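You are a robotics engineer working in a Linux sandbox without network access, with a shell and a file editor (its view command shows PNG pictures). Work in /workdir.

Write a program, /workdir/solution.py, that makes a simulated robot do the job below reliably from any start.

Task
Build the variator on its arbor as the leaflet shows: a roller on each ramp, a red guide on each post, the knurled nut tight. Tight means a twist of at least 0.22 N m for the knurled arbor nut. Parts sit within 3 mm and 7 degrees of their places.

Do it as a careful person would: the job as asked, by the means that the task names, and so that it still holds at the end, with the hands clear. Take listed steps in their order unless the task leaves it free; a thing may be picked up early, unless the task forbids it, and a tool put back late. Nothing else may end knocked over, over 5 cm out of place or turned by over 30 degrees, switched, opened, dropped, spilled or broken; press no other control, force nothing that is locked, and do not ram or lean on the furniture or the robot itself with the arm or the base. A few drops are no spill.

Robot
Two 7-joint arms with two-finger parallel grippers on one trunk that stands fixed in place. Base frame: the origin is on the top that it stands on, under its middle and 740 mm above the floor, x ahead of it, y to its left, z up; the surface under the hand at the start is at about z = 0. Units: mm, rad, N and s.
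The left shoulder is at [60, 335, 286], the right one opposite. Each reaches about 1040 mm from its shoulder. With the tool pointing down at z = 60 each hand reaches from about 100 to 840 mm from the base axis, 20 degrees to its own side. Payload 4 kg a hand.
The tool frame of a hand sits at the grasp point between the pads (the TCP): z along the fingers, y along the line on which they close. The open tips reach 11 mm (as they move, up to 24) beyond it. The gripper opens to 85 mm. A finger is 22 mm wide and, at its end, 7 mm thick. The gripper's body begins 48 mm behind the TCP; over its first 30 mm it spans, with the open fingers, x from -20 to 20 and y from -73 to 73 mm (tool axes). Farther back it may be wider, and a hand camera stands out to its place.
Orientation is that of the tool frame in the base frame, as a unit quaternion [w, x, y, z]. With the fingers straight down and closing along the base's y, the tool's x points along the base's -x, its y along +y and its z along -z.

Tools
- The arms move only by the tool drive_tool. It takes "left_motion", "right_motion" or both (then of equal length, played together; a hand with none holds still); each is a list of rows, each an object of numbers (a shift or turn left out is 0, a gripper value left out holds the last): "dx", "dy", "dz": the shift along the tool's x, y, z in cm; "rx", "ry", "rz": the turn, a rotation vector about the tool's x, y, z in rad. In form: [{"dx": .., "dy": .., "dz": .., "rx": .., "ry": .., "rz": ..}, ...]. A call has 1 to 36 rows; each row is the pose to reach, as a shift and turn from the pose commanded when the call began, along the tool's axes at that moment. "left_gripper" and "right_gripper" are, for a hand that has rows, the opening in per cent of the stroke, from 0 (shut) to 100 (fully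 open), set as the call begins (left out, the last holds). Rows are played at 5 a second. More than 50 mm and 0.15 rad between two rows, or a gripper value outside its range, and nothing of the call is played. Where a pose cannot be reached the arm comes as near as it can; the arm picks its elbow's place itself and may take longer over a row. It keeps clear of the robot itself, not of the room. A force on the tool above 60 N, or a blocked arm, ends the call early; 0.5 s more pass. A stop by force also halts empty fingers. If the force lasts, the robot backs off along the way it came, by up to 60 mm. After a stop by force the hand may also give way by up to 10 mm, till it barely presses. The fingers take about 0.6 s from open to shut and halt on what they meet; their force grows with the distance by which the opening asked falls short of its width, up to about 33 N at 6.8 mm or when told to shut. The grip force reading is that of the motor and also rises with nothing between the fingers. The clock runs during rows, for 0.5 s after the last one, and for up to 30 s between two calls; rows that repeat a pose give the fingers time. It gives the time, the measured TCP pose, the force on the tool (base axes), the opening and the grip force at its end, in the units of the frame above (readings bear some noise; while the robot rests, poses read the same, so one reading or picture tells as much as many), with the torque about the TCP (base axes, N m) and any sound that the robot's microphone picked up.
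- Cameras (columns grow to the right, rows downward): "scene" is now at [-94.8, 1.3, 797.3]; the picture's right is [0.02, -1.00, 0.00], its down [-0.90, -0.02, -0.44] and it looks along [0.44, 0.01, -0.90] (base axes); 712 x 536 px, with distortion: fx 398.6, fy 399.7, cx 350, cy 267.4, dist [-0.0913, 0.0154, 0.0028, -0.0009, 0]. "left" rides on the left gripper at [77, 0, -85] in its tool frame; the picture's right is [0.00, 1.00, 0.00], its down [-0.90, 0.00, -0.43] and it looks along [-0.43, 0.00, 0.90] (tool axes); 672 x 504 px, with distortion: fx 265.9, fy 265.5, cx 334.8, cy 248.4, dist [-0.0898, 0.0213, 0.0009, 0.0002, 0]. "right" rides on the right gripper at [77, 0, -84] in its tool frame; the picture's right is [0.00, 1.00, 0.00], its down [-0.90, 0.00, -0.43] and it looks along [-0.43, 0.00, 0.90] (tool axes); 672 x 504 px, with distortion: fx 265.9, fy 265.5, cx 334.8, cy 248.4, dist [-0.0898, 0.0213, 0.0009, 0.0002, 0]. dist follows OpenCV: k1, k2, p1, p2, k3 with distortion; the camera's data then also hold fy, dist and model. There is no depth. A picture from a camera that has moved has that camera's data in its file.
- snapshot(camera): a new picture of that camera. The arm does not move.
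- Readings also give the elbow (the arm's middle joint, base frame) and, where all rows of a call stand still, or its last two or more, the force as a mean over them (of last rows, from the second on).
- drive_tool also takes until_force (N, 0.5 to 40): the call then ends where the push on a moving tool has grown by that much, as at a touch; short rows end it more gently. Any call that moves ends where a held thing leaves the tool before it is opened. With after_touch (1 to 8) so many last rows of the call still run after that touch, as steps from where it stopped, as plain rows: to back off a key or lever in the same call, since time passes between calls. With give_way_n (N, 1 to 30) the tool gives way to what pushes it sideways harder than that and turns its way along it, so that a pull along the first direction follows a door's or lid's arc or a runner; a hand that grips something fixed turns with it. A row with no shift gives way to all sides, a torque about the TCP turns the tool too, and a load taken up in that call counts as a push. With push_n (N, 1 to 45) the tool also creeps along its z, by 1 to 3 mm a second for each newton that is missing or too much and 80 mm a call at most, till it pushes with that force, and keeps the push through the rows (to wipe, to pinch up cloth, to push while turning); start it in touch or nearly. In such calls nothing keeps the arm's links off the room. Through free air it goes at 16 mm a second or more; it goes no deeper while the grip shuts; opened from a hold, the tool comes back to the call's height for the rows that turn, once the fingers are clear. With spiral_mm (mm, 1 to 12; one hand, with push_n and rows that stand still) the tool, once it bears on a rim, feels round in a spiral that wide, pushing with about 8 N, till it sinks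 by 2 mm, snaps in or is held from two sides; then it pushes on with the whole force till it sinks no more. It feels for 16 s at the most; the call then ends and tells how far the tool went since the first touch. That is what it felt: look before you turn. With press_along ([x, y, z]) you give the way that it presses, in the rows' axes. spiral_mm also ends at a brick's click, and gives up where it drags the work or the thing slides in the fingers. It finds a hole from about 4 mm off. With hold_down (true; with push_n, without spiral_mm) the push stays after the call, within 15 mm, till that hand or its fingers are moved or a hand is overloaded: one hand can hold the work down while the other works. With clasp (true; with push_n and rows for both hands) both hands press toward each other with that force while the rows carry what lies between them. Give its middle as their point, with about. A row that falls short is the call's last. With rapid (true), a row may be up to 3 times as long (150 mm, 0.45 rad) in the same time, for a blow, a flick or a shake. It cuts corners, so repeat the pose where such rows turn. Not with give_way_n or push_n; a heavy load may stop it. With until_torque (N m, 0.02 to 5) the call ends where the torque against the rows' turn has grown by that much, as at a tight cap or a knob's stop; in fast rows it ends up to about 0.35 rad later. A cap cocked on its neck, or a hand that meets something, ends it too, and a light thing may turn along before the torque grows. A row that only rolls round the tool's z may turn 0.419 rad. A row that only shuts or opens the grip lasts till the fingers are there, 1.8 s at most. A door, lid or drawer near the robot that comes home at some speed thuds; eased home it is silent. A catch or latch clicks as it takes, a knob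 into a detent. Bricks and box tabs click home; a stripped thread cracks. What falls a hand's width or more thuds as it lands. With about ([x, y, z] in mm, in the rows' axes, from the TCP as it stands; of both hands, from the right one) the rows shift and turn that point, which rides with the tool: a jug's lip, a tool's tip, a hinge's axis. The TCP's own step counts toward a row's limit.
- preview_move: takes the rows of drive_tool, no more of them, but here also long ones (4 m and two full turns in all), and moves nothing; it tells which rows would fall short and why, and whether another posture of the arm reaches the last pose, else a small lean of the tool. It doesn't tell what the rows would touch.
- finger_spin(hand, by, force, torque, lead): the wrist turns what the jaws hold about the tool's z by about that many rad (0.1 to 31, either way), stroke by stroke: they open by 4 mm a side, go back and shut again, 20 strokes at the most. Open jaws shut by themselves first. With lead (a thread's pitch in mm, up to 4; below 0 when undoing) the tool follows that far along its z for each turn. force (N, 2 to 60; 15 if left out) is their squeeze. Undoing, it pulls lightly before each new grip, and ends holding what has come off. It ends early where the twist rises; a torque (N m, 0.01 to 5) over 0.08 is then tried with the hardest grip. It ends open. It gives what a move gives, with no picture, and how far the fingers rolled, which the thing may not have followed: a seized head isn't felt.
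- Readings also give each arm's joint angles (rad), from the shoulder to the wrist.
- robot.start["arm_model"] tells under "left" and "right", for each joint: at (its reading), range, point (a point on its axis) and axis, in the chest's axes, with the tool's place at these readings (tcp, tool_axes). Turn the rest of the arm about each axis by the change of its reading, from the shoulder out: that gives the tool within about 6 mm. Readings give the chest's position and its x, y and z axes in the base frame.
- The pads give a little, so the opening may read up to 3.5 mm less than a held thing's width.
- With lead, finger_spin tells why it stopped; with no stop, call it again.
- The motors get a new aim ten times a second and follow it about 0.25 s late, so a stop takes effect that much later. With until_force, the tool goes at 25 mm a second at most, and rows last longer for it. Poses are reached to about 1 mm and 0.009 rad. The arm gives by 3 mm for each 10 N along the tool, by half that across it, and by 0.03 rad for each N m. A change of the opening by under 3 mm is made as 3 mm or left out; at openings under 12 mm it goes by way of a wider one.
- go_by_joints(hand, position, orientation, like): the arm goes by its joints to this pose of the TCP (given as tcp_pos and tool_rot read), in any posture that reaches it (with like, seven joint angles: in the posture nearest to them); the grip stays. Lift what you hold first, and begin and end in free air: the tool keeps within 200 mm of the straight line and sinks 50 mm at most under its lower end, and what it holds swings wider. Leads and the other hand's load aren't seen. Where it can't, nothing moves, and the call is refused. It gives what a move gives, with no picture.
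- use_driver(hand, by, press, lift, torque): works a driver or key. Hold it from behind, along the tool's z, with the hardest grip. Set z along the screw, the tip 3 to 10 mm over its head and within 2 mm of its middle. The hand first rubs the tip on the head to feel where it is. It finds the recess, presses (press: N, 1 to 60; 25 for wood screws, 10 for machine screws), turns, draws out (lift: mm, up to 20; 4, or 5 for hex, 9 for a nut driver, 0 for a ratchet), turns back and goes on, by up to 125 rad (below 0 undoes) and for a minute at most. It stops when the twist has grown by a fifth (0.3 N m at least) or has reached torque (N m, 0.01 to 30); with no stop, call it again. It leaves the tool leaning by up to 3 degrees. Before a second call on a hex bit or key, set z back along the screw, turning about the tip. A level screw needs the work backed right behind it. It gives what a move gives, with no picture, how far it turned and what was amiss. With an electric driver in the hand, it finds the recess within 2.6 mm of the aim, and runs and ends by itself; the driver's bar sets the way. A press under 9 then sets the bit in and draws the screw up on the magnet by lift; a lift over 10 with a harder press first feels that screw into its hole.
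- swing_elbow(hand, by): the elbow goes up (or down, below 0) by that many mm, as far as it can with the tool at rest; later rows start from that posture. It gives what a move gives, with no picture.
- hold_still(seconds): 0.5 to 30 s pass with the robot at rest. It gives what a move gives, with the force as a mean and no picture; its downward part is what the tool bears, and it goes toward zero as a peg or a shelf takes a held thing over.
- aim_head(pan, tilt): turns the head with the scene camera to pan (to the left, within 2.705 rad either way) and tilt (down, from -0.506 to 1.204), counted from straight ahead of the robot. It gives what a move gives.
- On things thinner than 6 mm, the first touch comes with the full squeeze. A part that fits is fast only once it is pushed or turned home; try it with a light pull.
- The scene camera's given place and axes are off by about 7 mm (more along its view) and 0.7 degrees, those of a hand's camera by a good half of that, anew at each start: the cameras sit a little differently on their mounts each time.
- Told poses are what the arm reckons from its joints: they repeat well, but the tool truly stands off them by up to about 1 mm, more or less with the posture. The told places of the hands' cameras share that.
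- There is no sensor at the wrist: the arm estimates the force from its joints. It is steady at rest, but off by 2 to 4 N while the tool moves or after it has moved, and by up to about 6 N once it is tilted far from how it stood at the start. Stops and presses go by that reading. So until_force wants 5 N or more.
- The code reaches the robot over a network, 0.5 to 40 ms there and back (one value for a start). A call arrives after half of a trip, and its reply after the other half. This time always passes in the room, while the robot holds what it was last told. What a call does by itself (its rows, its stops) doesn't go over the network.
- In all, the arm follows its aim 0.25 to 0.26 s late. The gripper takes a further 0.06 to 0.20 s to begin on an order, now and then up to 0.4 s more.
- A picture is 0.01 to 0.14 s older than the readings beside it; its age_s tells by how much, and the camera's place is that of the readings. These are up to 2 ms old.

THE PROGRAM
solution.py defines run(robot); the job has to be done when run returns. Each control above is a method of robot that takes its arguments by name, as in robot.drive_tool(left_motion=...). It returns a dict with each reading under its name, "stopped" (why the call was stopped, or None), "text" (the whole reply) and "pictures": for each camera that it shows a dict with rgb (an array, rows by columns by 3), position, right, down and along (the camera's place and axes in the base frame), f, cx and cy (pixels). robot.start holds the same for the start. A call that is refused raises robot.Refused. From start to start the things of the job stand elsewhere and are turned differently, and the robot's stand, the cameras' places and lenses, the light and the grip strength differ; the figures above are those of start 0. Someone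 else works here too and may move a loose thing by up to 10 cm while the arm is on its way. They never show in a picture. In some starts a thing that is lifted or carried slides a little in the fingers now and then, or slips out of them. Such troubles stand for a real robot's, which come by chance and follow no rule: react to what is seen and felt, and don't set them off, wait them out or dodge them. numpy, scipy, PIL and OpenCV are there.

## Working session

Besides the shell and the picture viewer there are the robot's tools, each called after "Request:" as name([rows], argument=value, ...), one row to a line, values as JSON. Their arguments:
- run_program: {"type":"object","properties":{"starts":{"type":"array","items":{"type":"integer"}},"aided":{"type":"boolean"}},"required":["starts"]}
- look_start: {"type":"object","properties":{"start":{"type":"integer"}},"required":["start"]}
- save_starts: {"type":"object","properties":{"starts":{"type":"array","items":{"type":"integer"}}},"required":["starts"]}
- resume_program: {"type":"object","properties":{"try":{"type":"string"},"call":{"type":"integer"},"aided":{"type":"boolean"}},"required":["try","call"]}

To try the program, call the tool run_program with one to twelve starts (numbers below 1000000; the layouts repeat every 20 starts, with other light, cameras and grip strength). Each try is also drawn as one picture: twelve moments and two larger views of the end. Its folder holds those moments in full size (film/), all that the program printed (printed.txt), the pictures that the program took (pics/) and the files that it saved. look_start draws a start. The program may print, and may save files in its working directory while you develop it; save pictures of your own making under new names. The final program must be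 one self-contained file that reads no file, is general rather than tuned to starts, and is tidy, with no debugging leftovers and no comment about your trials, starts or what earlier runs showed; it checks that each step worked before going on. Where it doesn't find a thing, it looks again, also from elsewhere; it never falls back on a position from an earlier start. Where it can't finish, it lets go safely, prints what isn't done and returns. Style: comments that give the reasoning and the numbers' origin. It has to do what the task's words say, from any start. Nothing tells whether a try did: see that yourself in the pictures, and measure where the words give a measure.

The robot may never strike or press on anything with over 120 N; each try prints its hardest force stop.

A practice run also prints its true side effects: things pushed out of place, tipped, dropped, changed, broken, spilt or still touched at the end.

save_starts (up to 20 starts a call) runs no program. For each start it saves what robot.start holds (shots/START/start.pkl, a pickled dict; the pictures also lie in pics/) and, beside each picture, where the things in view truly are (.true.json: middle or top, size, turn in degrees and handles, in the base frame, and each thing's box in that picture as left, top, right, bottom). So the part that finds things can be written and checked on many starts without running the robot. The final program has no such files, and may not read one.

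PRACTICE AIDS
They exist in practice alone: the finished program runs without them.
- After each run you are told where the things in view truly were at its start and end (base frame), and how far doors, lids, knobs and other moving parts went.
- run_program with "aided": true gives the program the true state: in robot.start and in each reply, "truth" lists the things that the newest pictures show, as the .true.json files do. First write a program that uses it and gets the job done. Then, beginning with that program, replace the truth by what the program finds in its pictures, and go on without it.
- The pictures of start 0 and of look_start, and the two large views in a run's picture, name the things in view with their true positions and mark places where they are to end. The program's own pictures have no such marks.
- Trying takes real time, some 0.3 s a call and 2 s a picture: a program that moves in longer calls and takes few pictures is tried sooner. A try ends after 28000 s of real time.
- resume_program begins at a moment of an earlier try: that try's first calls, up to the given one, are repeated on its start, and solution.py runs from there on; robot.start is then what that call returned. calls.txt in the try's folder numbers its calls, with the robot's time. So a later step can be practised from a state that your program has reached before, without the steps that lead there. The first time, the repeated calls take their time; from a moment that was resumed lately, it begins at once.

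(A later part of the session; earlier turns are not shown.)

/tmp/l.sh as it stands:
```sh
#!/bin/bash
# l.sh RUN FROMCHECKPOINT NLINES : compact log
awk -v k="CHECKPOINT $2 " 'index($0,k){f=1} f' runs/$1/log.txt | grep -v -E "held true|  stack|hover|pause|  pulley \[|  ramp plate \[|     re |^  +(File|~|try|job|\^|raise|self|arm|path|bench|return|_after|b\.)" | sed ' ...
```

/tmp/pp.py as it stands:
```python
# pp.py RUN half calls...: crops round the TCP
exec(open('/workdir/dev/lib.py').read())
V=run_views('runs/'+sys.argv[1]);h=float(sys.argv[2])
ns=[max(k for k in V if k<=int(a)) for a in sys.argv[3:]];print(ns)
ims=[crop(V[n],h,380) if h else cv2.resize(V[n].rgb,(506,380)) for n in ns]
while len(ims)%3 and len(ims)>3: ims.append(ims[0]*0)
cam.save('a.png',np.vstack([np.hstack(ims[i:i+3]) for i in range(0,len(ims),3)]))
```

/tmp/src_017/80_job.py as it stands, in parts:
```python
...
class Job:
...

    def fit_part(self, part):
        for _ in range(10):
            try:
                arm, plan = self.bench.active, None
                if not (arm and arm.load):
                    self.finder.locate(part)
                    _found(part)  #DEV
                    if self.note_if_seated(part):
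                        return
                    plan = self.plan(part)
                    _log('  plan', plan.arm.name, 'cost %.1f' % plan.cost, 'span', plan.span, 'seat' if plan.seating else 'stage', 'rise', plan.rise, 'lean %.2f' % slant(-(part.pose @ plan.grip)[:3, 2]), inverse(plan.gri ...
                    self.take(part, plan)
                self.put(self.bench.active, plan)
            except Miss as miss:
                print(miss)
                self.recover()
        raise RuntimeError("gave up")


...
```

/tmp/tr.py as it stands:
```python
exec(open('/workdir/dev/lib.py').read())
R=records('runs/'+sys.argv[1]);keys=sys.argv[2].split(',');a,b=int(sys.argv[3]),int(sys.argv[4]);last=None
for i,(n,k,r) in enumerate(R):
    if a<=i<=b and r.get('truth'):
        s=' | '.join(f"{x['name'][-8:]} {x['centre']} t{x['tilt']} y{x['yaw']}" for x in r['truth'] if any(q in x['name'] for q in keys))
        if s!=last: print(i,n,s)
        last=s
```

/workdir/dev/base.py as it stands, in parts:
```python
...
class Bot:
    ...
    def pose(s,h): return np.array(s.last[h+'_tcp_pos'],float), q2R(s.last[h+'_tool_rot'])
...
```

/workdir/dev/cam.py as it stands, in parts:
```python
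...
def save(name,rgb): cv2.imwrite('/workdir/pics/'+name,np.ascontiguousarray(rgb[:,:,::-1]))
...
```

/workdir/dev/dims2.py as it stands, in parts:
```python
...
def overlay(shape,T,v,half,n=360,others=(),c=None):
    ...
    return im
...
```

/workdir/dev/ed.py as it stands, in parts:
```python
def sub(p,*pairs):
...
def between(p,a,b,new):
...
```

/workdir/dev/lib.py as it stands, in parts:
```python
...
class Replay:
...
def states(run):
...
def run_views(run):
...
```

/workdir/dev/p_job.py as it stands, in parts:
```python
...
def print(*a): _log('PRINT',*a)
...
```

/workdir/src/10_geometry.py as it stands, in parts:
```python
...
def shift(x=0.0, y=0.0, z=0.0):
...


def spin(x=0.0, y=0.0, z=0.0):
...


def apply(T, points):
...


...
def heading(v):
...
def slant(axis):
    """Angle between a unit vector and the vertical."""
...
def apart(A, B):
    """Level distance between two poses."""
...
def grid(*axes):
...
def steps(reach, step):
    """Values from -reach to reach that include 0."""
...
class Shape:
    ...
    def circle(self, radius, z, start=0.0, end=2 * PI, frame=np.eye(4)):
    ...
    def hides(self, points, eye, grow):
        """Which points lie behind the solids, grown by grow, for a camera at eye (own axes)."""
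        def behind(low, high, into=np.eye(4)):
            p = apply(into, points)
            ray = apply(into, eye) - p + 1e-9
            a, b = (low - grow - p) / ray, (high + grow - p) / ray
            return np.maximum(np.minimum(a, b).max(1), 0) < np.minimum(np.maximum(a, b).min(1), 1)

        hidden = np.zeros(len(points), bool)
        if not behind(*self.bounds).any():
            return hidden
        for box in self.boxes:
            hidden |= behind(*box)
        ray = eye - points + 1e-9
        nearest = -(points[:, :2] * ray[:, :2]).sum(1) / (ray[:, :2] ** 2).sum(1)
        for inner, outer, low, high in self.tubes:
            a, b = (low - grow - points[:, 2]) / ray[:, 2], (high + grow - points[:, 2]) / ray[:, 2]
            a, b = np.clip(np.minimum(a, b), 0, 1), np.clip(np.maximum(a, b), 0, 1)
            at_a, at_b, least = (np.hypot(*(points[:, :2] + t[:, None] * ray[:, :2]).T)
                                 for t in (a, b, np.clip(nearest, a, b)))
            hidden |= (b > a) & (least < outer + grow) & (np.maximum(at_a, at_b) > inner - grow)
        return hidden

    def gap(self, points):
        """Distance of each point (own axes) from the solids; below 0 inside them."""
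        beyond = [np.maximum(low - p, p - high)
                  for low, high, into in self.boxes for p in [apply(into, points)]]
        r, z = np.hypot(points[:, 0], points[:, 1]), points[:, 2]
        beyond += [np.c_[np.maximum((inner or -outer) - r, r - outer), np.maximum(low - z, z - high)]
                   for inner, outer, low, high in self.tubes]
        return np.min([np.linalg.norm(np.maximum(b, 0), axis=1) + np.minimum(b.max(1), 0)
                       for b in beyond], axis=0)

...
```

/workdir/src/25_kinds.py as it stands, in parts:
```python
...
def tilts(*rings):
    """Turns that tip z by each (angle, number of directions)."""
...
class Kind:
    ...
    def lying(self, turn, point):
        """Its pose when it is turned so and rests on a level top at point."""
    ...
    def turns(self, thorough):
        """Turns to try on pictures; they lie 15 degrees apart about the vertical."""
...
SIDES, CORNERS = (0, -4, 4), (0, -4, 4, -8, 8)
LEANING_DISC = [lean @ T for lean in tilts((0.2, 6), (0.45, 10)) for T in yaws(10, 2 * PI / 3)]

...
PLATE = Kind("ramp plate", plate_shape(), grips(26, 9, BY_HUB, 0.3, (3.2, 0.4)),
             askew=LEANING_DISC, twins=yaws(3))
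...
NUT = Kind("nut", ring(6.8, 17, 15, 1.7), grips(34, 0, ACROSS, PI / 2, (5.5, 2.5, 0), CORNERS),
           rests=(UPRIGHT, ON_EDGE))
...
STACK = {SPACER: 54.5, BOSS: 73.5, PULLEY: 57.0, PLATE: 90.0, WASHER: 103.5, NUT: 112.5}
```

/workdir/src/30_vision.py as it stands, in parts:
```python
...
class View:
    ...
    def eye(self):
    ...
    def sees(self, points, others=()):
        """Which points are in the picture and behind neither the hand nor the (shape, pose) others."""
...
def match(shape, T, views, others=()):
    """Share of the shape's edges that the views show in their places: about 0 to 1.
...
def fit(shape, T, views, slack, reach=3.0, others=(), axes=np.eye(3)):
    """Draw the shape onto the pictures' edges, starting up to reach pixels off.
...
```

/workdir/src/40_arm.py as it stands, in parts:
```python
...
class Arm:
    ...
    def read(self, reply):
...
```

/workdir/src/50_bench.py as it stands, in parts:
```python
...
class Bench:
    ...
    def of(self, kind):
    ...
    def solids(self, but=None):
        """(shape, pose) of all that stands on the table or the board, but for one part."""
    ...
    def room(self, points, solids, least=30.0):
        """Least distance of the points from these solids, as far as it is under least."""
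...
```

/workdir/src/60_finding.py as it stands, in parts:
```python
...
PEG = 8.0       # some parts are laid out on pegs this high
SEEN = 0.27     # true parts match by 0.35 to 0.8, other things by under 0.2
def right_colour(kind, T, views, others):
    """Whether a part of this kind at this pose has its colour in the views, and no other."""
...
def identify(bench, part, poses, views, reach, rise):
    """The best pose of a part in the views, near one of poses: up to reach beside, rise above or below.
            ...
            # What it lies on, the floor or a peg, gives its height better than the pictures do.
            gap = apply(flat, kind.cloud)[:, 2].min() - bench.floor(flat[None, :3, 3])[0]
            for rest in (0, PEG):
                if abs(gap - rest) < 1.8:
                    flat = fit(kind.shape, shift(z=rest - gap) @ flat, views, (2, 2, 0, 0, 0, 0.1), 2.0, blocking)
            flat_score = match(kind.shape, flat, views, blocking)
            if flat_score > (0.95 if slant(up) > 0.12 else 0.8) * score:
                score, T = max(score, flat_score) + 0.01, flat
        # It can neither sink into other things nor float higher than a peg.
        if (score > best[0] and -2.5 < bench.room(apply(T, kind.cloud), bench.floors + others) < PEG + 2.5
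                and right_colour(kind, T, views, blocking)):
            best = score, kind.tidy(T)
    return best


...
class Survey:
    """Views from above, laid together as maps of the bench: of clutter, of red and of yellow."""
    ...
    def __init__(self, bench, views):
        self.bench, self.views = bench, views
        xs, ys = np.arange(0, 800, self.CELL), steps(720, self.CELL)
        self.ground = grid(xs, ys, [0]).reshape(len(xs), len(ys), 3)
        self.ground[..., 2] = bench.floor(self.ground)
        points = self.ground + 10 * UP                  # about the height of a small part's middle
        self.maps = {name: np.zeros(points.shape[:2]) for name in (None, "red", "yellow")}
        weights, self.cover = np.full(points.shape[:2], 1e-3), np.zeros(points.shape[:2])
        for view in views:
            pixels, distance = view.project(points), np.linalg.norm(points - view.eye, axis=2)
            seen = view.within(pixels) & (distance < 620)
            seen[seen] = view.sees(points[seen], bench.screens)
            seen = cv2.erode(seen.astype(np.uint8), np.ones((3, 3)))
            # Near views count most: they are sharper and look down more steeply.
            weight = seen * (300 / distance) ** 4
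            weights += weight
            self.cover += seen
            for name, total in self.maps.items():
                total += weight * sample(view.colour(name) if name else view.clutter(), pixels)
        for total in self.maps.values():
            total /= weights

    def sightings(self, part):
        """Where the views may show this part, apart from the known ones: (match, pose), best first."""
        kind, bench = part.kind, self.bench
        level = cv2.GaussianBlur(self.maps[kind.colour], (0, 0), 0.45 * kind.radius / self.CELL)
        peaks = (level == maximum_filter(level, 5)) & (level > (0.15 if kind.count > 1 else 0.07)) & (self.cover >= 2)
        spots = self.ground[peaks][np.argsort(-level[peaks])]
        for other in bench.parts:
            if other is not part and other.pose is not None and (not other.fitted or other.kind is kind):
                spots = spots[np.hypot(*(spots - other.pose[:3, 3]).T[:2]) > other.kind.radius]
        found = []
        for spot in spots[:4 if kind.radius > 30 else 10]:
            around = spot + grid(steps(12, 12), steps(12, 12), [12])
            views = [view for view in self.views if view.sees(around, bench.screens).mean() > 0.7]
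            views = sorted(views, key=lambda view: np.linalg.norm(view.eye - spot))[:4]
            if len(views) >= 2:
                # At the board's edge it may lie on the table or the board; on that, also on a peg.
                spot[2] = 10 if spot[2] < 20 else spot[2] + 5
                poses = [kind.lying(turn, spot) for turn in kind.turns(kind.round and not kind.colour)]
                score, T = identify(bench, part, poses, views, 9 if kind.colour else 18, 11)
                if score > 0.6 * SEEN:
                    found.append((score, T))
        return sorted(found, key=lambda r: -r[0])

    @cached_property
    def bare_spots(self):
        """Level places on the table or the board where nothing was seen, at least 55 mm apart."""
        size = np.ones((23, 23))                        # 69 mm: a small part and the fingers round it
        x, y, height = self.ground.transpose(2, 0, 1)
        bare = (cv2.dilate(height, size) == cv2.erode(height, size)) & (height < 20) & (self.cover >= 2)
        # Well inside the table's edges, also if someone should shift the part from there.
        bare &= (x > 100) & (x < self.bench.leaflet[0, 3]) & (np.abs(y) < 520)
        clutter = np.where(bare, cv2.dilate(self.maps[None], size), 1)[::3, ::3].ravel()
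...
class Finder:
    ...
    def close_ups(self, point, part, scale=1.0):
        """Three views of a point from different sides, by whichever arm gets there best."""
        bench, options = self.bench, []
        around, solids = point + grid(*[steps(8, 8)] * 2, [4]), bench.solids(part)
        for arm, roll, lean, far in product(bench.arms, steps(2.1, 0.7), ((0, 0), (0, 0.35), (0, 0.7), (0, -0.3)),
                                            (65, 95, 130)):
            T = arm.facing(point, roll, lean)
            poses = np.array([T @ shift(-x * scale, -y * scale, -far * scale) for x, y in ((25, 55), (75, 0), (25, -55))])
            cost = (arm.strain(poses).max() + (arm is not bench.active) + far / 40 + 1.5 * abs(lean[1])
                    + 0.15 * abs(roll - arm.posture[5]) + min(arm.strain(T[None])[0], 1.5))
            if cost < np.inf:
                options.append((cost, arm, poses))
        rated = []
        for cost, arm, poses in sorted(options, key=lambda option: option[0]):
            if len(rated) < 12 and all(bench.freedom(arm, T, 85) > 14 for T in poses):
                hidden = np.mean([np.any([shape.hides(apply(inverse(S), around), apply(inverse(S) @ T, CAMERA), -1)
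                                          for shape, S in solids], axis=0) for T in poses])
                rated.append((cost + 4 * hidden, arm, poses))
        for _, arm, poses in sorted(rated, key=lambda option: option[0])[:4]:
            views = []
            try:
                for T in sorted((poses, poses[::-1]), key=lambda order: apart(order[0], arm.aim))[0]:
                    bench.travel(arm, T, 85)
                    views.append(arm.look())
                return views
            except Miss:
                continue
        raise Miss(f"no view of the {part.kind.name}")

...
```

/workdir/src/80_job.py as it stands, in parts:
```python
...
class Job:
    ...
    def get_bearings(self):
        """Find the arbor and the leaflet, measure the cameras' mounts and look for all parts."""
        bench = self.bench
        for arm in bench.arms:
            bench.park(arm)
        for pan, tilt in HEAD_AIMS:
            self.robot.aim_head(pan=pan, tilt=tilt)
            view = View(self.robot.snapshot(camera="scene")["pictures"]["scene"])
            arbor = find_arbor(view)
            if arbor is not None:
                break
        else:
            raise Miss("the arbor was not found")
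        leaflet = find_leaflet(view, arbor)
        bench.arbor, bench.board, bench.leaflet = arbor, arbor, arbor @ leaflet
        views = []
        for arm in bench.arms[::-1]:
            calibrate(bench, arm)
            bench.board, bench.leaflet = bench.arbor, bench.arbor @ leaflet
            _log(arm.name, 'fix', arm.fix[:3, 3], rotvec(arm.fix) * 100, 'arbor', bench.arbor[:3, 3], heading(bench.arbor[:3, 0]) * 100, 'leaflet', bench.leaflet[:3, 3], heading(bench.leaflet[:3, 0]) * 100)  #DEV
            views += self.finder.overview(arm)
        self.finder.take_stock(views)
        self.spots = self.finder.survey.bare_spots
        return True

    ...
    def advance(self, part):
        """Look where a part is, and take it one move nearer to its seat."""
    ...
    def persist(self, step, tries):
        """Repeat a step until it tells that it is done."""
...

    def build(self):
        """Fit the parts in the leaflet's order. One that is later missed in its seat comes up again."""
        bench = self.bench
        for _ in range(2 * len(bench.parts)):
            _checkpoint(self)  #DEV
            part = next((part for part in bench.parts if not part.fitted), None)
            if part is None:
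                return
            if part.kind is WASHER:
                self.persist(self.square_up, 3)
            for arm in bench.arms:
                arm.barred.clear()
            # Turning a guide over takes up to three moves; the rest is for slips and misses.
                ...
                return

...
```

View /workdir/pics/a.png

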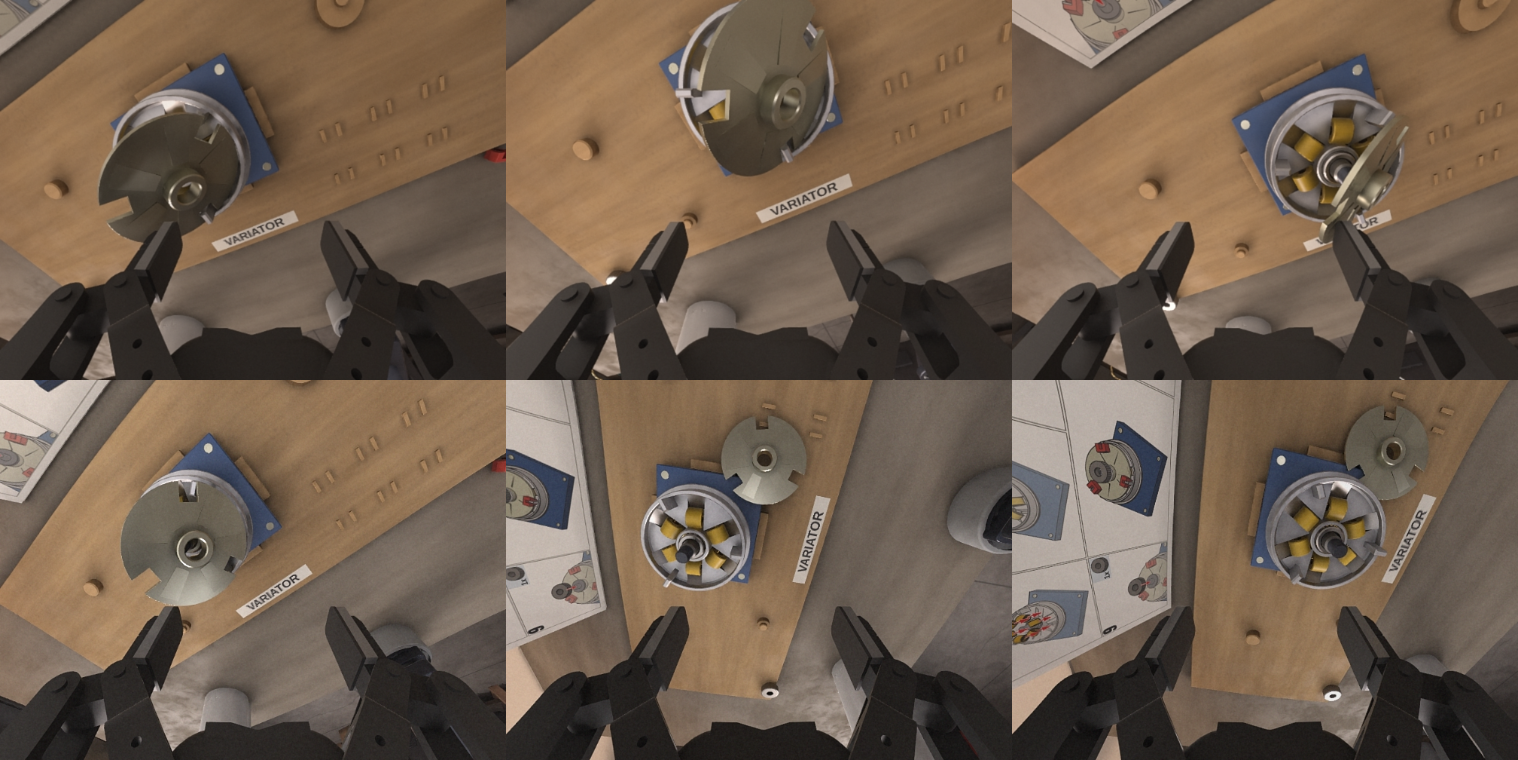

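```bash
cd /workdir; /tmp/l.sh 025_start101 10 60 150 | cut -c1-150 | grep -v -E "nut \[" | head -48; echo; grep -n CHECKPOINT runs/025_start114/log.txt | tail -3; /tmp/l.sh 025_start114 14 14; python /tmp/tr.py 025_start114 nut 0 720
```

```text
[462 488s] CHECKPOINT 10 missing [] cpu 96
[471 495s] FOUND guide [ 164.39 -209.74 8.5 ] tilt 0 yaw 80.3 m 0.65 true-est [-0.39 -0.26 0.5 ] tilt 0 yaw 81.0
[471 495s] plan left cost 4.8 span 18 seat rise 0.75 lean 0.26 [-1.1 -0. 26. ]
[481 514s] grip [0.02 0.15 0. ] width 18.0 18 [-0.2 -1.3 1.1]
[485 519s] load 0.39 [ 0.01 -0.01 0.02] [ 0.02 -0.42 0.1 ] w 18.0
[485 519s] turn 0.0
[485 519s] put seat [378.03 124.27 94.25] rise 0.75 lean 0.27
[488 524s] down False [-0.34 0.1 -0.94] [ 0.6 -0.2 -1. ]
[500 532s] turn 0.0
[500 532s] FOUND guide [378.43 124.46 93.31] tilt 0 yaw 62.6 m 0.63 true-est [ 0.57 -0.46 0.69] tilt 0 yaw 62.0
[500 532s] seat off [ 0.17 -0.01 -0.19] angle 0.9
[500 532s] CHECKPOINT 11 missing [] cpu 102
[509 540s] FOUND guide [ 379.26 -184.94 20.5 ] tilt 0 yaw -79.6 m 0.52 true-est [ 0.74 -0.06 0.5 ] tilt 0 yaw -80.0
[509 540s] plan left cost 0.8 span 18 seat rise 0.0 lean 0.00 [ 0. -0. 26.14]
[516 547s] grip [ 0.37 0.22 -0.24] width 18.0 18 [ 0.4 -0.2 -0.1]
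[520 552s] load 0.45 [-0.25 0.42 -0.03] [-0.06 0.06 0.63] w 18.0
[520 552s] turn 0.0
[520 552s] put seat [380.59 58.47 93.5 ] rise 0.0 lean 0.00
[523 557s] down False [ 0.21 0.21 -0.07] [ 0.6 -0.6 -0.3]
[535 564s] turn 1.7
[535 564s] FOUND guide [381.48 59.71 92.93] tilt 0 yaw -58.4 m 0.52 true-est [ 0.52 -0.71 1.07] tilt 0 yaw -58.0
[535 564s] seat off [ 0.05 0.56 -0.57] angle 1.4
[535 564s] CHECKPOINT 12 missing [] cpu 107
[544 572s] FOUND guide [ 328.97 -244. 20.5 ] tilt 0 yaw 123.7 m 0.53 true-est [0.03 0. 0.5 ] tilt 0 yaw 124.0
[544 572s] plan left cost 1.0 span 18 seat rise 0.0 lean 0.00 [ 0. 0. 26.14]
[551 579s] grip [ 0.32 -0.06 0.06] width 18.0 18 [ 0.9 -0.9 1.7]
[555 584s] load 0.51 [-0.24 0.22 -0. ] [ 0.07 0.18 -0.29] w 18.0
[555 584s] turn 0.0
[555 584s] put seat [323.03 88.8 93.5 ] rise 0.0 lean 0.00
[558 589s] down False [-0.63 0.24 -1. ] [ 0. -1.7 0.7]
[570 596s] turn 0.0
[570 596s] FOUND guide [323.47 89.15 93.06] tilt 0 yaw -176.8 m 0.63 true-est [-0.47 -0.15 0.94] tilt 0 yaw -177.0
[570 596s] seat off [ 0.7 0.35 -0.44] angle 0.1
[570 596s] CHECKPOINT 13 missing [] cpu 111
[570 596s] square up -3.5
[577 605s] grip [ 0.38 -0.18 0.59] width 25.2 26 [-0.4 -0.7 -1. ]
[589 613s] turn 0.6
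[598 620s] FOUND washer [ 434.94 -184.87 21.5 ] tilt 0 yaw 141.4 m 0.74 true-est [ 0.06 -0.13 0.5 ] tilt 0 yaw -90.0
[598 620s] plan left cost 0.6 span 30 seat rise 0.25 lean 0.00 [ 0. -0. 18.41]
[605 625s] grip [-0.36 0.28 0.49] width 29.6 30 [ 0.6 0.6 -1.9]
[609 630s] load 0.55 [-0.02 0.05 0.17] [ 0.02 1.21 -0. ] w 29.6
[609 630s] turn 0.0
[609 630s] put seat [359.9 91.14 103.75] rise 0.25 lean 0.01
[612 634s] down False [-0.5 0.09 -0.23] [-1.8 -0.9 -1.4]
[624 641s] turn 0.0
[624 641s] FOUND washer [359.79 91.42 103. ] tilt 0 yaw 38.0 m 0.76 true-est [ 0.21 -0.42 1. ] tilt 0 yaw -80.0
[624 641s] seat off [-0.11 0.28 -0.5 ] angle 0.0
[624 641s] CHECKPOINT 14 missing [] cpu 115

265:[563 592s] CHECKPOINT 13 missing [] cpu 105
288:[598 623s] CHECKPOINT 14 missing [] cpu 108
335:[783 1046s] CHECKPOINT 15 missing [] cpu 197
[598 623s] CHECKPOINT 14 missing [] cpu 108
[607 629s] PRINT The nut is not where it was; looking round there.
[625 649s] PRINT Looking for the nut all over the bench.
[697 740s] turn 0.0
[697 740s] PRINT the nut was not found
[698 745s] PRINT Looking for the nut all over the bench.
[739 809s] FOUND nut [256.5 110.01 19.5 ] tilt 0 yaw -134.5 m 0.50 true-est [-0.5 -0.01 0.5 ] tilt 0 yaw 36.0
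[739 809s] plan right cost 0.9 span 34 seat rise 0.0 lean 0.00 [ 0. -0. 18.54]
[749 826s] grip [-0.01 -0.58 -0.84] width 33.5 34 [-0.4 0. 0.9]
[753 830s] load 0.37 [ 0.04 -0.16 -0.02] [ 0.01 -0.72 0. ] w 33.5
[753 830s] turn 0.0
[753 830s] put seat [359.99 140.34 112.5 ] rise 0.0 lean 0.01
[755 834s] stop: drive_tool  11 (right hand): touch
[755 834s] nut down [0.02 0.12 7.72] [-1.4 0.5 1. ]
0 start rbor nut [245.0, 168.0, 20.0] t0 y35.0
143 drive_tool rbor nut [256.0, 110.0, 20.0] t0 y36.0
```

```bash
cd /workdir; cat /tmp/t19.py; /tmp/l.sh 025_start101 14 22 150;  python /tmp/pp.py 025_start114 0 610 613 616 619 622 625
```

```text
exec(open('/workdir/dev/lib.py').read())
run='runs/024_start109';V=run_views(run);st=states(run)[0]
J=Job(Replay(run));b=J.bench;b.arbor,b.board,b.leaflet=st['arbor'],st['board'],st['leaflet']
for p,(T,f,n) in zip(b.parts,st['parts']): p.pose=T
tr=[x for x in truth0(9) if 'boss' in x['name']][0];print(tr['centre'],tr['tilt'],tr['yaw']);c=np.array(tr['centre'],float)
ns=sorted(V);first=[n for n in ns if 32<n<=47]+[n for n in ns if 73<n<=88];second=[n for n in ns if n>144];print(first,second)
for ks in first,second:
    S=Survey(b,[V[n] for n in ks]);i,j=int(c[0]/3),int((c[1]+720)/3)
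    level=cv2.GaussianBlur(S.maps[None],(0,0),.45*12/3)
    print('cover',S.cover[i,j],'level',level[i-3:i+4,j-3:j+4].max(),[(round(s,2),T[:3,3]) for s,T in S.sightings(b.parts[1])])
    if ks is first:
        vs=sorted([V[n] for n in ks if V[n].sees(c[None],b.screens)[0]],key=lambda v:np.linalg.norm(v.eye-c))[:4]
        cam.save('a.png',np.hstack([overlay([],v,c,60,380) for v in vs]))
[624 641s] CHECKPOINT 14 missing [] cpu 115
[633 647s] FOUND nut [164.61 311.36 7.5 ] tilt 0 yaw 33.8 m 0.46 true-est [ 0.39 -0.36 0.5 ] tilt 0 yaw 173.0
[633 647s] plan right cost 5.7 span 34 seat rise 0.0 lean 0.00 [-0. -0. 18.54]
[655 656s] PRINT no clear way for the right arm
[667 666s] FOUND nut [163.95 311.42 7.5 ] tilt 0 yaw -163.6 m 0.47 true-est [ 1.05 -0.42 0.5 ] tilt 0 yaw 173.0
[667 666s] plan right cost 5.9 span 34 seat rise 0.0 lean 0.00 [-0. -0. 18.54]
[688 676s] PRINT no clear way for the right arm
[700 686s] FOUND nut [164.15 311.29 7.5 ] tilt 0 yaw -24.5 m 0.46 true-est [ 0.85 -0.29 0.5 ] tilt 0 yaw 173.0
[700 686s] plan right cost 6.4 span 34 seat rise 0.0 lean 0.00 [ 0. 0. 18.54]
[722 695s] PRINT no clear way for the right arm
[734 706s] FOUND nut [163.84 311.18 7.5 ] tilt 0 yaw -167.8 m 0.47 true-est [ 1.16 -0.18 0.5 ] tilt 0 yaw 173.0
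[734 706s] plan right cost 9.9 span 34 stage rise 0.0 lean 0.52 [ 0. -0. 21.54]
[744 727s] grip [0.14 0.4 0.15] width 34.0 34 [-0.2 -0.7 2.8]
[748 731s] load 0.51 [-0.64 0.02 0.04] [-0.03 0.73 0.1 ] w 33.6
[748 731s] put stage [171. 180. 7.5] rise 0.0 lean 0.53
[751 735s] down False [-0.71 0.06 -0.44] [-1.7 -1.9 2. ]
[763 745s] FOUND nut [172.64 180.82 9.33] tilt 0 yaw -2.6 m 0.61 true-est [-0.64 0.18 -1.33] tilt 0 yaw -133.0
[763 745s] plan right cost 0.9 span 34 seat rise 0.0 lean 0.00 [-0. -0. 18.54]
[770 752s] grip [-0.22 0.31 -0.17] width 34.0 34 [-0.8 -1.7 3. ]
[774 757s] load 0.37 [ 0.06 -0.01 0.1 ] [ 0. -0.5 0. ] w 34.0
[774 757s] turn 0.0
[774 757s] put seat [359.94 90.44 112.5 ] rise 0.0 lean 0.01
[610, 613, 616, 619, 622, 625]
```

View /workdir/pics/a.png

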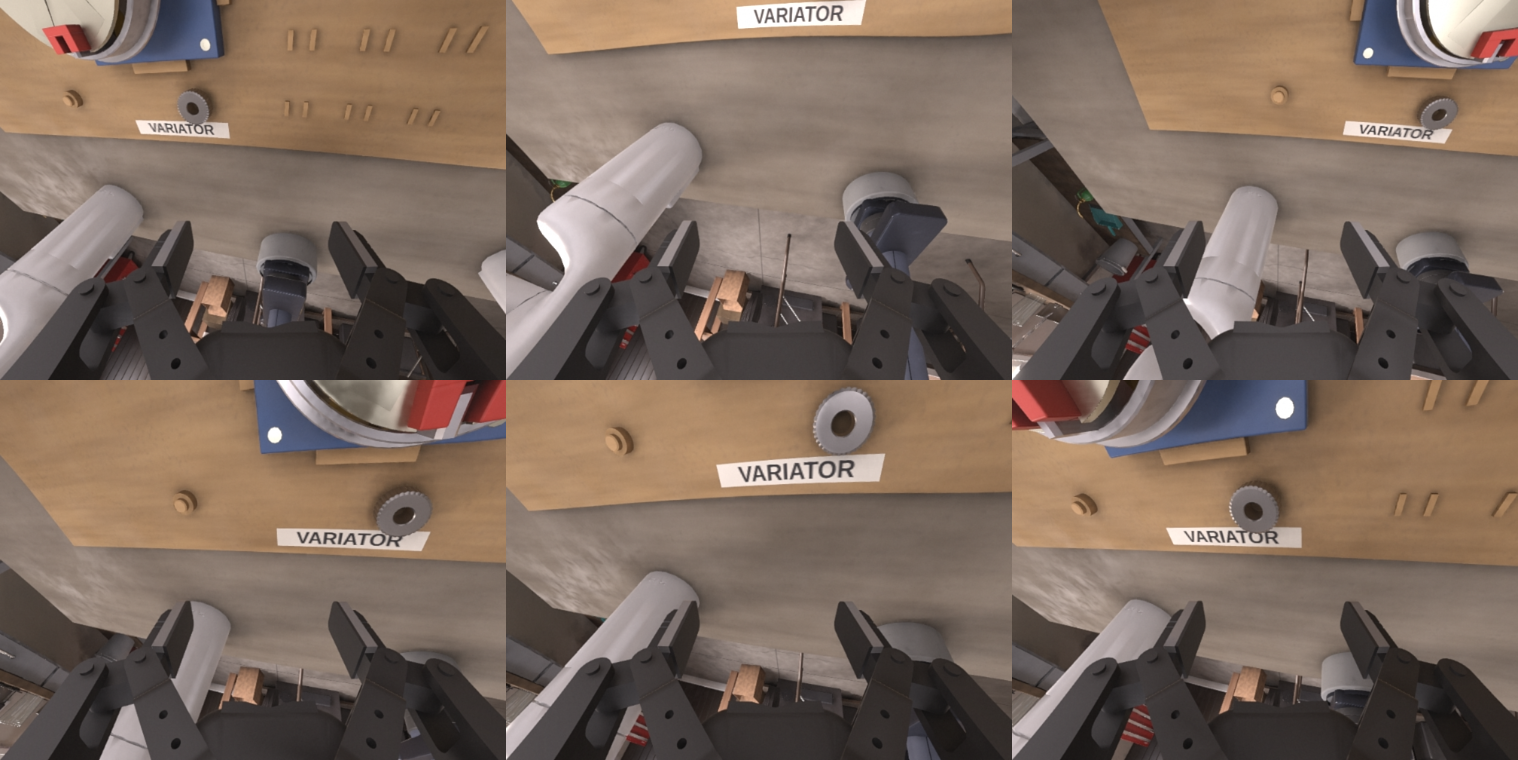

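```bash
cd /workdir; cat dev/ed.py; cat resume.py; cat build.py; cp -r src /tmp/src_025
cat > /tmp/e1.py <<'EOF'
exec(open('/workdir/dev/ed.py').read())
between('60_finding.py','    def sightings(self, part):','    @cached_property','''    def likely_spots(self, part):
        """Where the maps hint at this part, apart from the known ones: (spot, whether it is a peak).

        The peaks come first, then their flanks: beside the label or the arbor a part makes no peak of its own."""
        kind = part.kind
        level = cv2.GaussianBlur(self.maps[kind.colour], (0, 0), 0.45 * kind.radius / self.CELL)
        likely = (level > (0.15 if kind.count > 1 else 0.07)) & (self.cover >= 2)

        def rule_out(point, radius):
            likely[np.linalg.norm(self.ground[..., :2] - point[:2], axis=2) < radius] = False

        for other in self.bench.parts:
            if other is not part and other.pose is not None and (not other.fitted or other.kind is kind):
                rule_out(other.pose[:3, 3], other.kind.radius)
        peaks = level == maximum_filter(level, 5)
        while likely.any():
            cell = np.unravel_index(np.argmax((level + peaks) * likely), level.shape)
            yield self.ground[cell].copy(), peaks[cell]
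            rule_out(self.ground[cell], 10 if kind.colour else 20)      # as far as is searched round each

    def sightings(self, part):
        """Where the views may show this part: (match, pose), best first."""
        kind, bench, found = part.kind, self.bench, []
        for tried, (spot, peak) in enumerate(self.likely_spots(part)):
            plain = sum(score > 1.3 * SEEN for score, _ in found) >= sum(not p.fitted for p in bench.of(kind))
            if tried == 60 or plain and (not peak or tried >= (4 if kind.radius > 30 else 10)):
                break
            around = spot + grid(steps(12, 12), steps(12, 12), [12])
            views = [view for view in self.views if view.sees(around, bench.screens).mean() > 0.7]
            views = sorted(views, key=lambda view: np.linalg.norm(view.eye - spot))[:4]
            if len(views) >= 2:
                # At the board's edge it may lie on the table or the board; on that, also on a peg.
                spot[2] = 10 if spot[2] < 20 else spot[2] + 5
                poses = [kind.lying(turn, spot) for turn in kind.turns(kind.round and not kind.colour)]
                score, T = identify(bench, part, poses, views, 9 if kind.colour else 18, 11)
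                if score > 0.6 * SEEN:
                    found.append((score, T))
        # Neighbouring spots may lead to the same thing; its best match counts.
        found.sort(key=lambda result: -result[0])
        return [(score, T) for k, (score, T) in enumerate(found) if all(apart(T, S) > 8 for _, S in found[:k])]

''')
sub('60_finding.py',
('''        # It can neither sink into other things nor float higher than a peg.
        if (score > best[0] and -2.5 < bench.room(apply(T, kind.cloud), bench.floors + others) < PEG + 2.5
                and right_colour(kind, T, views, blocking)):
''','''        # It can neither sink into other things nor float higher than a peg. What shows under a seat
        # is the part below: the pulley's rim and hub look much like the plate's.
        sunk = apart(T, bench.arbor) < 10 and T[2, 3] < STACK.get(kind, 0) - 3
        if (score > best[0] and not sunk and -2.5 < bench.room(apply(T, kind.cloud), bench.floors + others) < PEG + 2.5
                and right_colour(kind, T, views, blocking)):
'''),
('T @ shift(-x * scale, -y * scale, -far * scale)','T @ shift(-x, -y * scale, -far * scale)'))
sub('25_kinds.py',('tilts((0.2, 6), (0.45, 10)) for T','tilts((0.2, 6), (0.45, 10), (0.75, 16)) for T'))
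EOF
python /tmp/e1.py; grep -n "LEANING_DISC =" src/25_kinds.py
```

```text
def sub(p,*pairs):
    p='/workdir/src/'+p;s=open(p).read()
    for a,b in pairs:
        assert a in s,a
        s=s.replace(a,b)
    open(p,'w').write(s)
def between(p,a,b,new):
    p='/workdir/src/'+p;s=open(p).read()
    i=s.index(a);j=s.index(b,i) if b else len(s)
    open(p,'w').write(s[:i]+new+s[j:])
# python resume.py RUN K [python statements on st]: builds solution.py to resume at the checkpoint with K parts fitted
import sys,pickle,os,base64,numpy as np
run,k=sys.argv[1],int(sys.argv[2]);S=[]
with open(f'runs/{run}/states.pkl','rb') as f:
    while True:
        try: S.append(pickle.load(f))
        except EOFError: break
st=[s for s in S if sum(p[1] for p in s['parts'])==k][0]
st.setdefault('start',{q:pickle.load(open(f'runs/{run}/rec.pkl','rb'))[2][q] for q in('arm_model','chest position')})
for c in sys.argv[3:]: exec(c)
os.system('python build.py rec p_job '+os.environ.get('TAIL',''))
open('solution.py','a').write('\nimport base64\n_RESUME=_pk.loads(base64.b64decode(%r))\n'%base64.b64encode(pickle.dumps(st)))
print('checkpoint at call',st['n'])
import sys,glob
s=''.join(open(f).read() for f in sorted(glob.glob('/workdir/src/*.py')))
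if not sys.argv[1:]: s=''.join(l for l in s.splitlines(True) if '#DEV' not in l)
for t in sys.argv[1:]: s+='\n\n'+open(f'/workdir/dev/{t}.py').read()
open('/workdir/solution.py','w').write(s)
compile(s,'solution.py','exec'); print(len(s.splitlines()),'lines')
65:LEANING_DISC = [lean @ T for lean in tilts((0.2, 6), (0.45, 10), (0.75, 16)) for T in yaws(10, 2 * PI / 3)]
```

```bash
cd /workdir; cat > /tmp/e2.py <<'EOF'
exec(open('/workdir/dev/ed.py').read())
sub('60_finding.py',
('''        kind, bench, found = part.kind, self.bench, []
        for tried''','''        kind, bench, found = part.kind, self.bench, []
        wanted = sum(other is part or other.pose is None for other in bench.of(kind))
        for tried'''),
('>= sum(not p.fitted for p in bench.of(kind))','>= wanted'))
sub('80_job.py',
('''            for arm in bench.arms:
                arm.barred.clear()
            # Turning a guide over takes up to three moves; the rest is for slips and misses.
            if not self.persist(lambda: self.advance(part) or part.fitted, 16):
                return
''','''            if not self.fit_part(part):
                return
'''),
('''    def build(self):
''','''    def fit_part(self, part):
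        for arm in self.bench.arms:
            arm.barred.clear()
        for _ in range(2):
            # Turning a guide over takes up to three moves; the rest is for slips and misses.
            if self.persist(lambda: self.advance(part) or part.fitted, 10):
                return True
            if self.persist(self.set_down, 2):
                part.pose = None        # what was taken for it may be something else, so the search begins anew
        return False

    def build(self):
'''))
EOF
python /tmp/e2.py
cat > /tmp/t20.py <<'EOF'
exec(open('/workdir/dev/lib.py').read())
import time
_truth=lambda *a:''
def setup(run,k):
    V=run_views(run);st=[s for s in states(run) if sum(p[1] for p in s['parts'])==k][0]
    J=Job(Replay(run));b=J.bench;b.arbor,b.board,b.leaflet=st['arbor'],st['board'],st['leaflet']
    for p,(T,f,n) in zip(b.parts,st['parts']): p.pose,p.fitted=T,f
    return V,J,b
if __name__=='__main__':
    V,J,b=setup('runs/025_start114',14);nut=b.parts[-1];nut.pose=None;ns=sorted(V)
    for a,z in((607,616),(625,686),(698,730)):
        ks=[n for n in ns if a<n<=z];t=time.time()
        print(ks,[(round(s,2),T[:3,3]) for s,T in Survey(b,[V[n] for n in ks]).sightings(nut)],time.time()-t)
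    V,J,b=setup('runs/025_start118',9);pl=b.of(PLATE)[0];ns=sorted(V);print([n for n in ns if 500<n<660])
    for ks,c in(((514,517,520),(359,90,68.3)),((514,517,520),(359,90,90)),((514,517,520),(359,90,105)),((523,526,529),(359,90,105)),((540,543,546),(359,90,105)),((611,614,617),(359,90,105)),((629,632,635),(359,90,90)),((629,632,635),(310,10,20))):
        ks=[max(k for k in ns if k<=n) for n in ks];vs=[V[n] for n in ks];t=time.time()
        s,T=identify(b,pl,[pose(apply(pose(c),PLATE.middle))@tn@pose(-PLATE.middle) for tn in PLATE.turns(True)],vs,14,8)
        print(ks,c,round(s,2),T is not None and (apply(T,PLATE.middle),np.degrees(slant(T[:3,2])),np.degrees(heading(T[:3,0]))),'%.1f s'%(time.time()-t))
    pl.pose=None
    for ks in((629,632,635),(638,641,644)):
        ks=[max(k for k in ns if k<=n) for n in ks];t=time.time()
        print(ks,[(round(s,2),T[:3,3]) for s,T in Survey(b,[V[n] for n in ks]).sightings(pl)],time.time()-t)
EOF
python /tmp/t20.py
```

```text
[610, 613, 616] [(np.float64(0.55), array([256.37, 109.48,  19.5 ])), (np.float64(0.22), array([-12.42, -87.54,  17.36])), (np.float64(0.17), array([228.78, 156.68,  26.02]))] 13.831308603286743
[628, 631, 634, 637, 640, 643, 646, 651, 654, 657, 660, 663, 666, 669, 673, 676, 679, 682, 685] [(np.float64(0.22), array([ 627.02, -514.32,   17.  ])), (np.float64(0.17), array([400.37, 336.14,  23.23]))] 56.61406970024109
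[701, 704, 707, 710, 713, 718, 721, 724, 727, 730] [(np.float64(0.58), array([256.1 , 110.42,  19.5 ])), (np.float64(0.17), array([366.25, 122.74, 125.19]))] 16.702919721603394
[504, 514, 517, 520, 523, 526, 529, 533, 540, 543, 546, 549, 552, 555, 558, 561, 564, 567, 570, 573, 576, 579, 582, 585, 590, 593, 596, 599, 602, 605, 608, 611, 614, 617, 621, 629, 632, 635, 638, 641, 644, 648, 656, 659]
[514, 517, 520] (359, 90, 68.3) 0.0 False 5.6 s
[514, 517, 520] (359, 90, 90) 0.0 False 5.8 s
[514, 517, 520] (359, 90, 105) 0.39 (array([350.71,  78.32, 114.1 ]), np.float64(43.29157541476021), np.float64(-116.87958214298052)) 5.2 s
[523, 526, 529] (359, 90, 105) 0.33 (array([350.79,  78.75, 114.09]), np.float64(43.37364947510701), np.float64(-118.21382650866106)) 5.1 s
[540, 543, 546] (359, 90, 105) 0.18 (array([355.31,  80.71, 115.21]), np.float64(42.67528184962478), np.float64(-54.07714964053404)) 5.2 s
[611, 614, 617] (359, 90, 105) 0.28 (array([353.43,  78.18, 118.39]), np.float64(25.685079452295497), np.float64(-95.56079239844021)) 5.2 s
[629, 632, 635] (359, 90, 90) 0.0 False 6.2 s
[629, 632, 635] (310, 10, 20) 0.76 (array([305.43,   4.5 ,  28.25]), np.float64(13.126435633748983), np.float64(-16.117631204642823)) 5.4 s
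[629, 632, 635] [] 56.819881439208984
[638, 641, 644] [] 61.65154433250427
```

```bash
cd /workdir; cat > /tmp/t21.py <<'EOF'
__name__='x';exec(open('/tmp/t20.py').read())
V,J,b=setup('runs/025_start118',9);pl=b.of(PLATE)[0];pl.pose=None
vs=[V[n] for n in(514,517,520)]
s,T=identify(b,pl,[pose(apply(pose((359,90,105)),PLATE.middle))@tn@pose(-PLATE.middle) for tn in PLATE.turns(True)],vs,14,8)
cam.save('a.png',np.hstack([overlay([(PLATE.shape,T)],v,T[:3,3],65,420) for v in vs]))
for a in np.arange(-60,60,10):
    S=fit(PLATE.shape,T@spin(z=np.radians(a)),vs,(2,2,2,.1,.1,.1),3,b.solids(pl));print(a,round(match(PLATE.shape,S,vs,b.solids(pl)),2),end='; ')
print()
vs=[V[n] for n in(629,632,635)]
S=Survey(b,vs)
L=[(s.round(),p) for s,p in S.likely_spots(pl)];print(len(L),[(i,s,p) for i,(s,p) in enumerate(L) if np.hypot(s[0]-305,s[1]-4)<25])
for c in((305,4,10),(305,4,20),(315,14,32),(295,-6,10)):
    s,T=identify(b,pl,[PLATE.lying(t,c) for t in PLATE.turns(False)],vs,18,11);print(c,s,T is not None and T[:3,3])
EOF
python /tmp/t21.py
```

```text
-60 0.3; -50 0.3; -40 0.29; -30 0.32; -20 0.32; -10 0.33; 0 0.42; 10 0.36; 20 0.31; 30 0.3; 40 0.3; 50 0.3; 
476 [(82, array([303.,  12.,  12.]), np.False_), (96, array([312.,  -6.,  12.]), np.False_), (106, array([288.,  -3.,  12.]), np.False_)]
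(305, 4, 10) 0.7625058260980142 [305.43   5.78  22.54]
(305, 4, 20) 0.7466372044388931 [305.44   5.71  22.66]
(315, 14, 32) 0.6997260719102614 [305.48   5.61  22.87]
(295, -6, 10) 0.7174681070571529 [305.44   5.65  22.74]
```

View /workdir/pics/a.png

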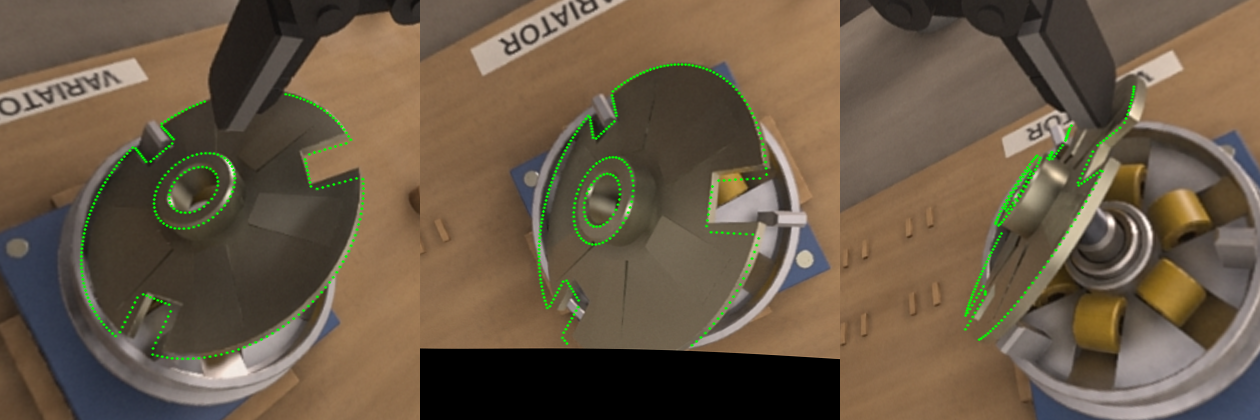

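```bash
cd /workdir; cat > /tmp/e3.py <<'EOF'
exec(open('/workdir/dev/ed.py').read())
between('20_shapes.py','        def behind(low, high, into=np.eye(4)):','    def gap(self','''        def behind(low, high, into=np.eye(4)):
            p = apply(into, points)
            ray = apply(into, eye) - p + 1e-9
            a, b = (low - grow - p) / ray, (high + grow - p) / ray
            return np.maximum(np.minimum(a, b).max(1), 0) < np.minimum(np.maximum(a, b).min(1), 1)

        suspect = behind(*self.bounds)
        if not suspect.any():
            return suspect
        points, hidden = points[suspect], np.zeros(suspect.sum(), bool)
        for box in self.boxes:
            hidden |= behind(*box)
        ray = eye - points + 1e-9
        nearest = -(points[:, :2] * ray[:, :2]).sum(1) / (ray[:, :2] ** 2).sum(1)
        for inner, outer, low, high in self.tubes:
            a, b = (low - grow - points[:, 2]) / ray[:, 2], (high + grow - points[:, 2]) / ray[:, 2]
            a, b = np.clip(np.minimum(a, b), 0, 1), np.clip(np.maximum(a, b), 0, 1)
            at_a, at_b, least = (np.hypot(*(points[:, :2] + t[:, None] * ray[:, :2]).T)
                                 for t in (a, b, np.clip(nearest, a, b)))
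            hidden |= (b > a) & (least < outer + grow) & (np.maximum(at_a, at_b) > inner - grow)
        suspect[suspect] = hidden
        return suspect

''')
sub('60_finding.py',
('''        self.bench, self.views = bench, views
''','''        self.bench, self.views = bench, views
        self.screens = bench.screens + [(part.kind.shape, part.pose) for part in bench.parts if part.fitted]
'''),
('view.sees(points[seen], bench.screens)','view.sees(points[seen], self.screens)'),
('''            views = [view for view in self.views if view.sees(around, bench.screens).mean() > 0.7]
''','''            views = [view for view in self.views if view.sees(around, self.screens).mean() > 0.7]
'''))
EOF
python /tmp/e3.py
cat > /tmp/t22.py <<'EOF'
__name__='x';exec(open('/tmp/t20.py').read())
ims=[]
for run,k,ks,kind,c in(('runs/025_start118',9,(629,632,635),PLATE,(305,4)),('runs/025_start114',14,(628, 631, 634, 637, 640, 643, 646, 651, 654, 657),NUT,(256,110))):
    V,J,b=setup(run,k);pl=b.of(kind)[0];pl.pose=None;t=time.time()
    S=Survey(b,[V[n] for n in ks]);print(time.time()-t)
    L=[(s.round(),p) for s,p in S.likely_spots(pl)];print(len(L),sum(p for s,p in L),[(i,s,p) for i,(s,p) in enumerate(L) if np.hypot(s[0]-c[0],s[1]-c[1])<25])
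    im=cv2.cvtColor((np.clip(S.maps[None]*2.5,0,1)*255*(S.cover>=2)).astype(np.uint8),cv2.COLOR_GRAY2RGB);im=cv2.resize(im,None,fx=2,fy=2)
    for s,p in L[:60]: cv2.circle(im,(int((s[1]+720)/1.5),int(s[0]/1.5)),2,(255,0,0) if p else (0,255,0),-1)
    cv2.circle(im,(int((c[1]+720)/1.5),int(c[0]/1.5)),10,(0,128,255),1)
    ims.append(im[:450][::-1,::-1])
cam.save('a.png',np.vstack(ims))
EOF
python /tmp/t22.py
```

```text
0.4753744602203369
476 11 [(82, array([303.,  12.,  12.]), np.False_), (96, array([312.,  -6.,  12.]), np.False_), (106, array([288.,  -3.,  12.]), np.False_)]
1.3292090892791748
457 77 [(78, array([234., 108.,  12.]), np.False_), (80, array([252., 117.,  12.]), np.False_), (83, array([252.,  96.,  12.]), np.False_), (89, array([270., 108.,  12.]), np.False_), (96, array([270., 129.,  12.]), np.False_)]Traceback (most recent call last):
  File "/tmp/e3.py", line 2, in <module>
    between('20_shapes.py','        def behind(low, high, into=np.eye(4)):','    def gap(self','''        def behind(low, high, into=np.eye(4)):
    ~~~~~~~^^^^^^^^^^^^^^^^^^^^^^^^^^^^^^^^^^^^^^^^^^^^^^^^^^^^^^^^^^^^^^^^^^^^^^^^^^^^^^^^^^^^^^^^^^^^^^^^^^^^^^^^^^^^^^^^^^^^^^^^^^^^^^^^^^^^^
                p = apply(into, points)
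                ^^^^^^^^^^^^^^^^^^^^^^^
    ...<20 lines>...
    
    
    ''')
    ^^^^
  File "<string>", line 9, in between
ValueError: substring not found
```

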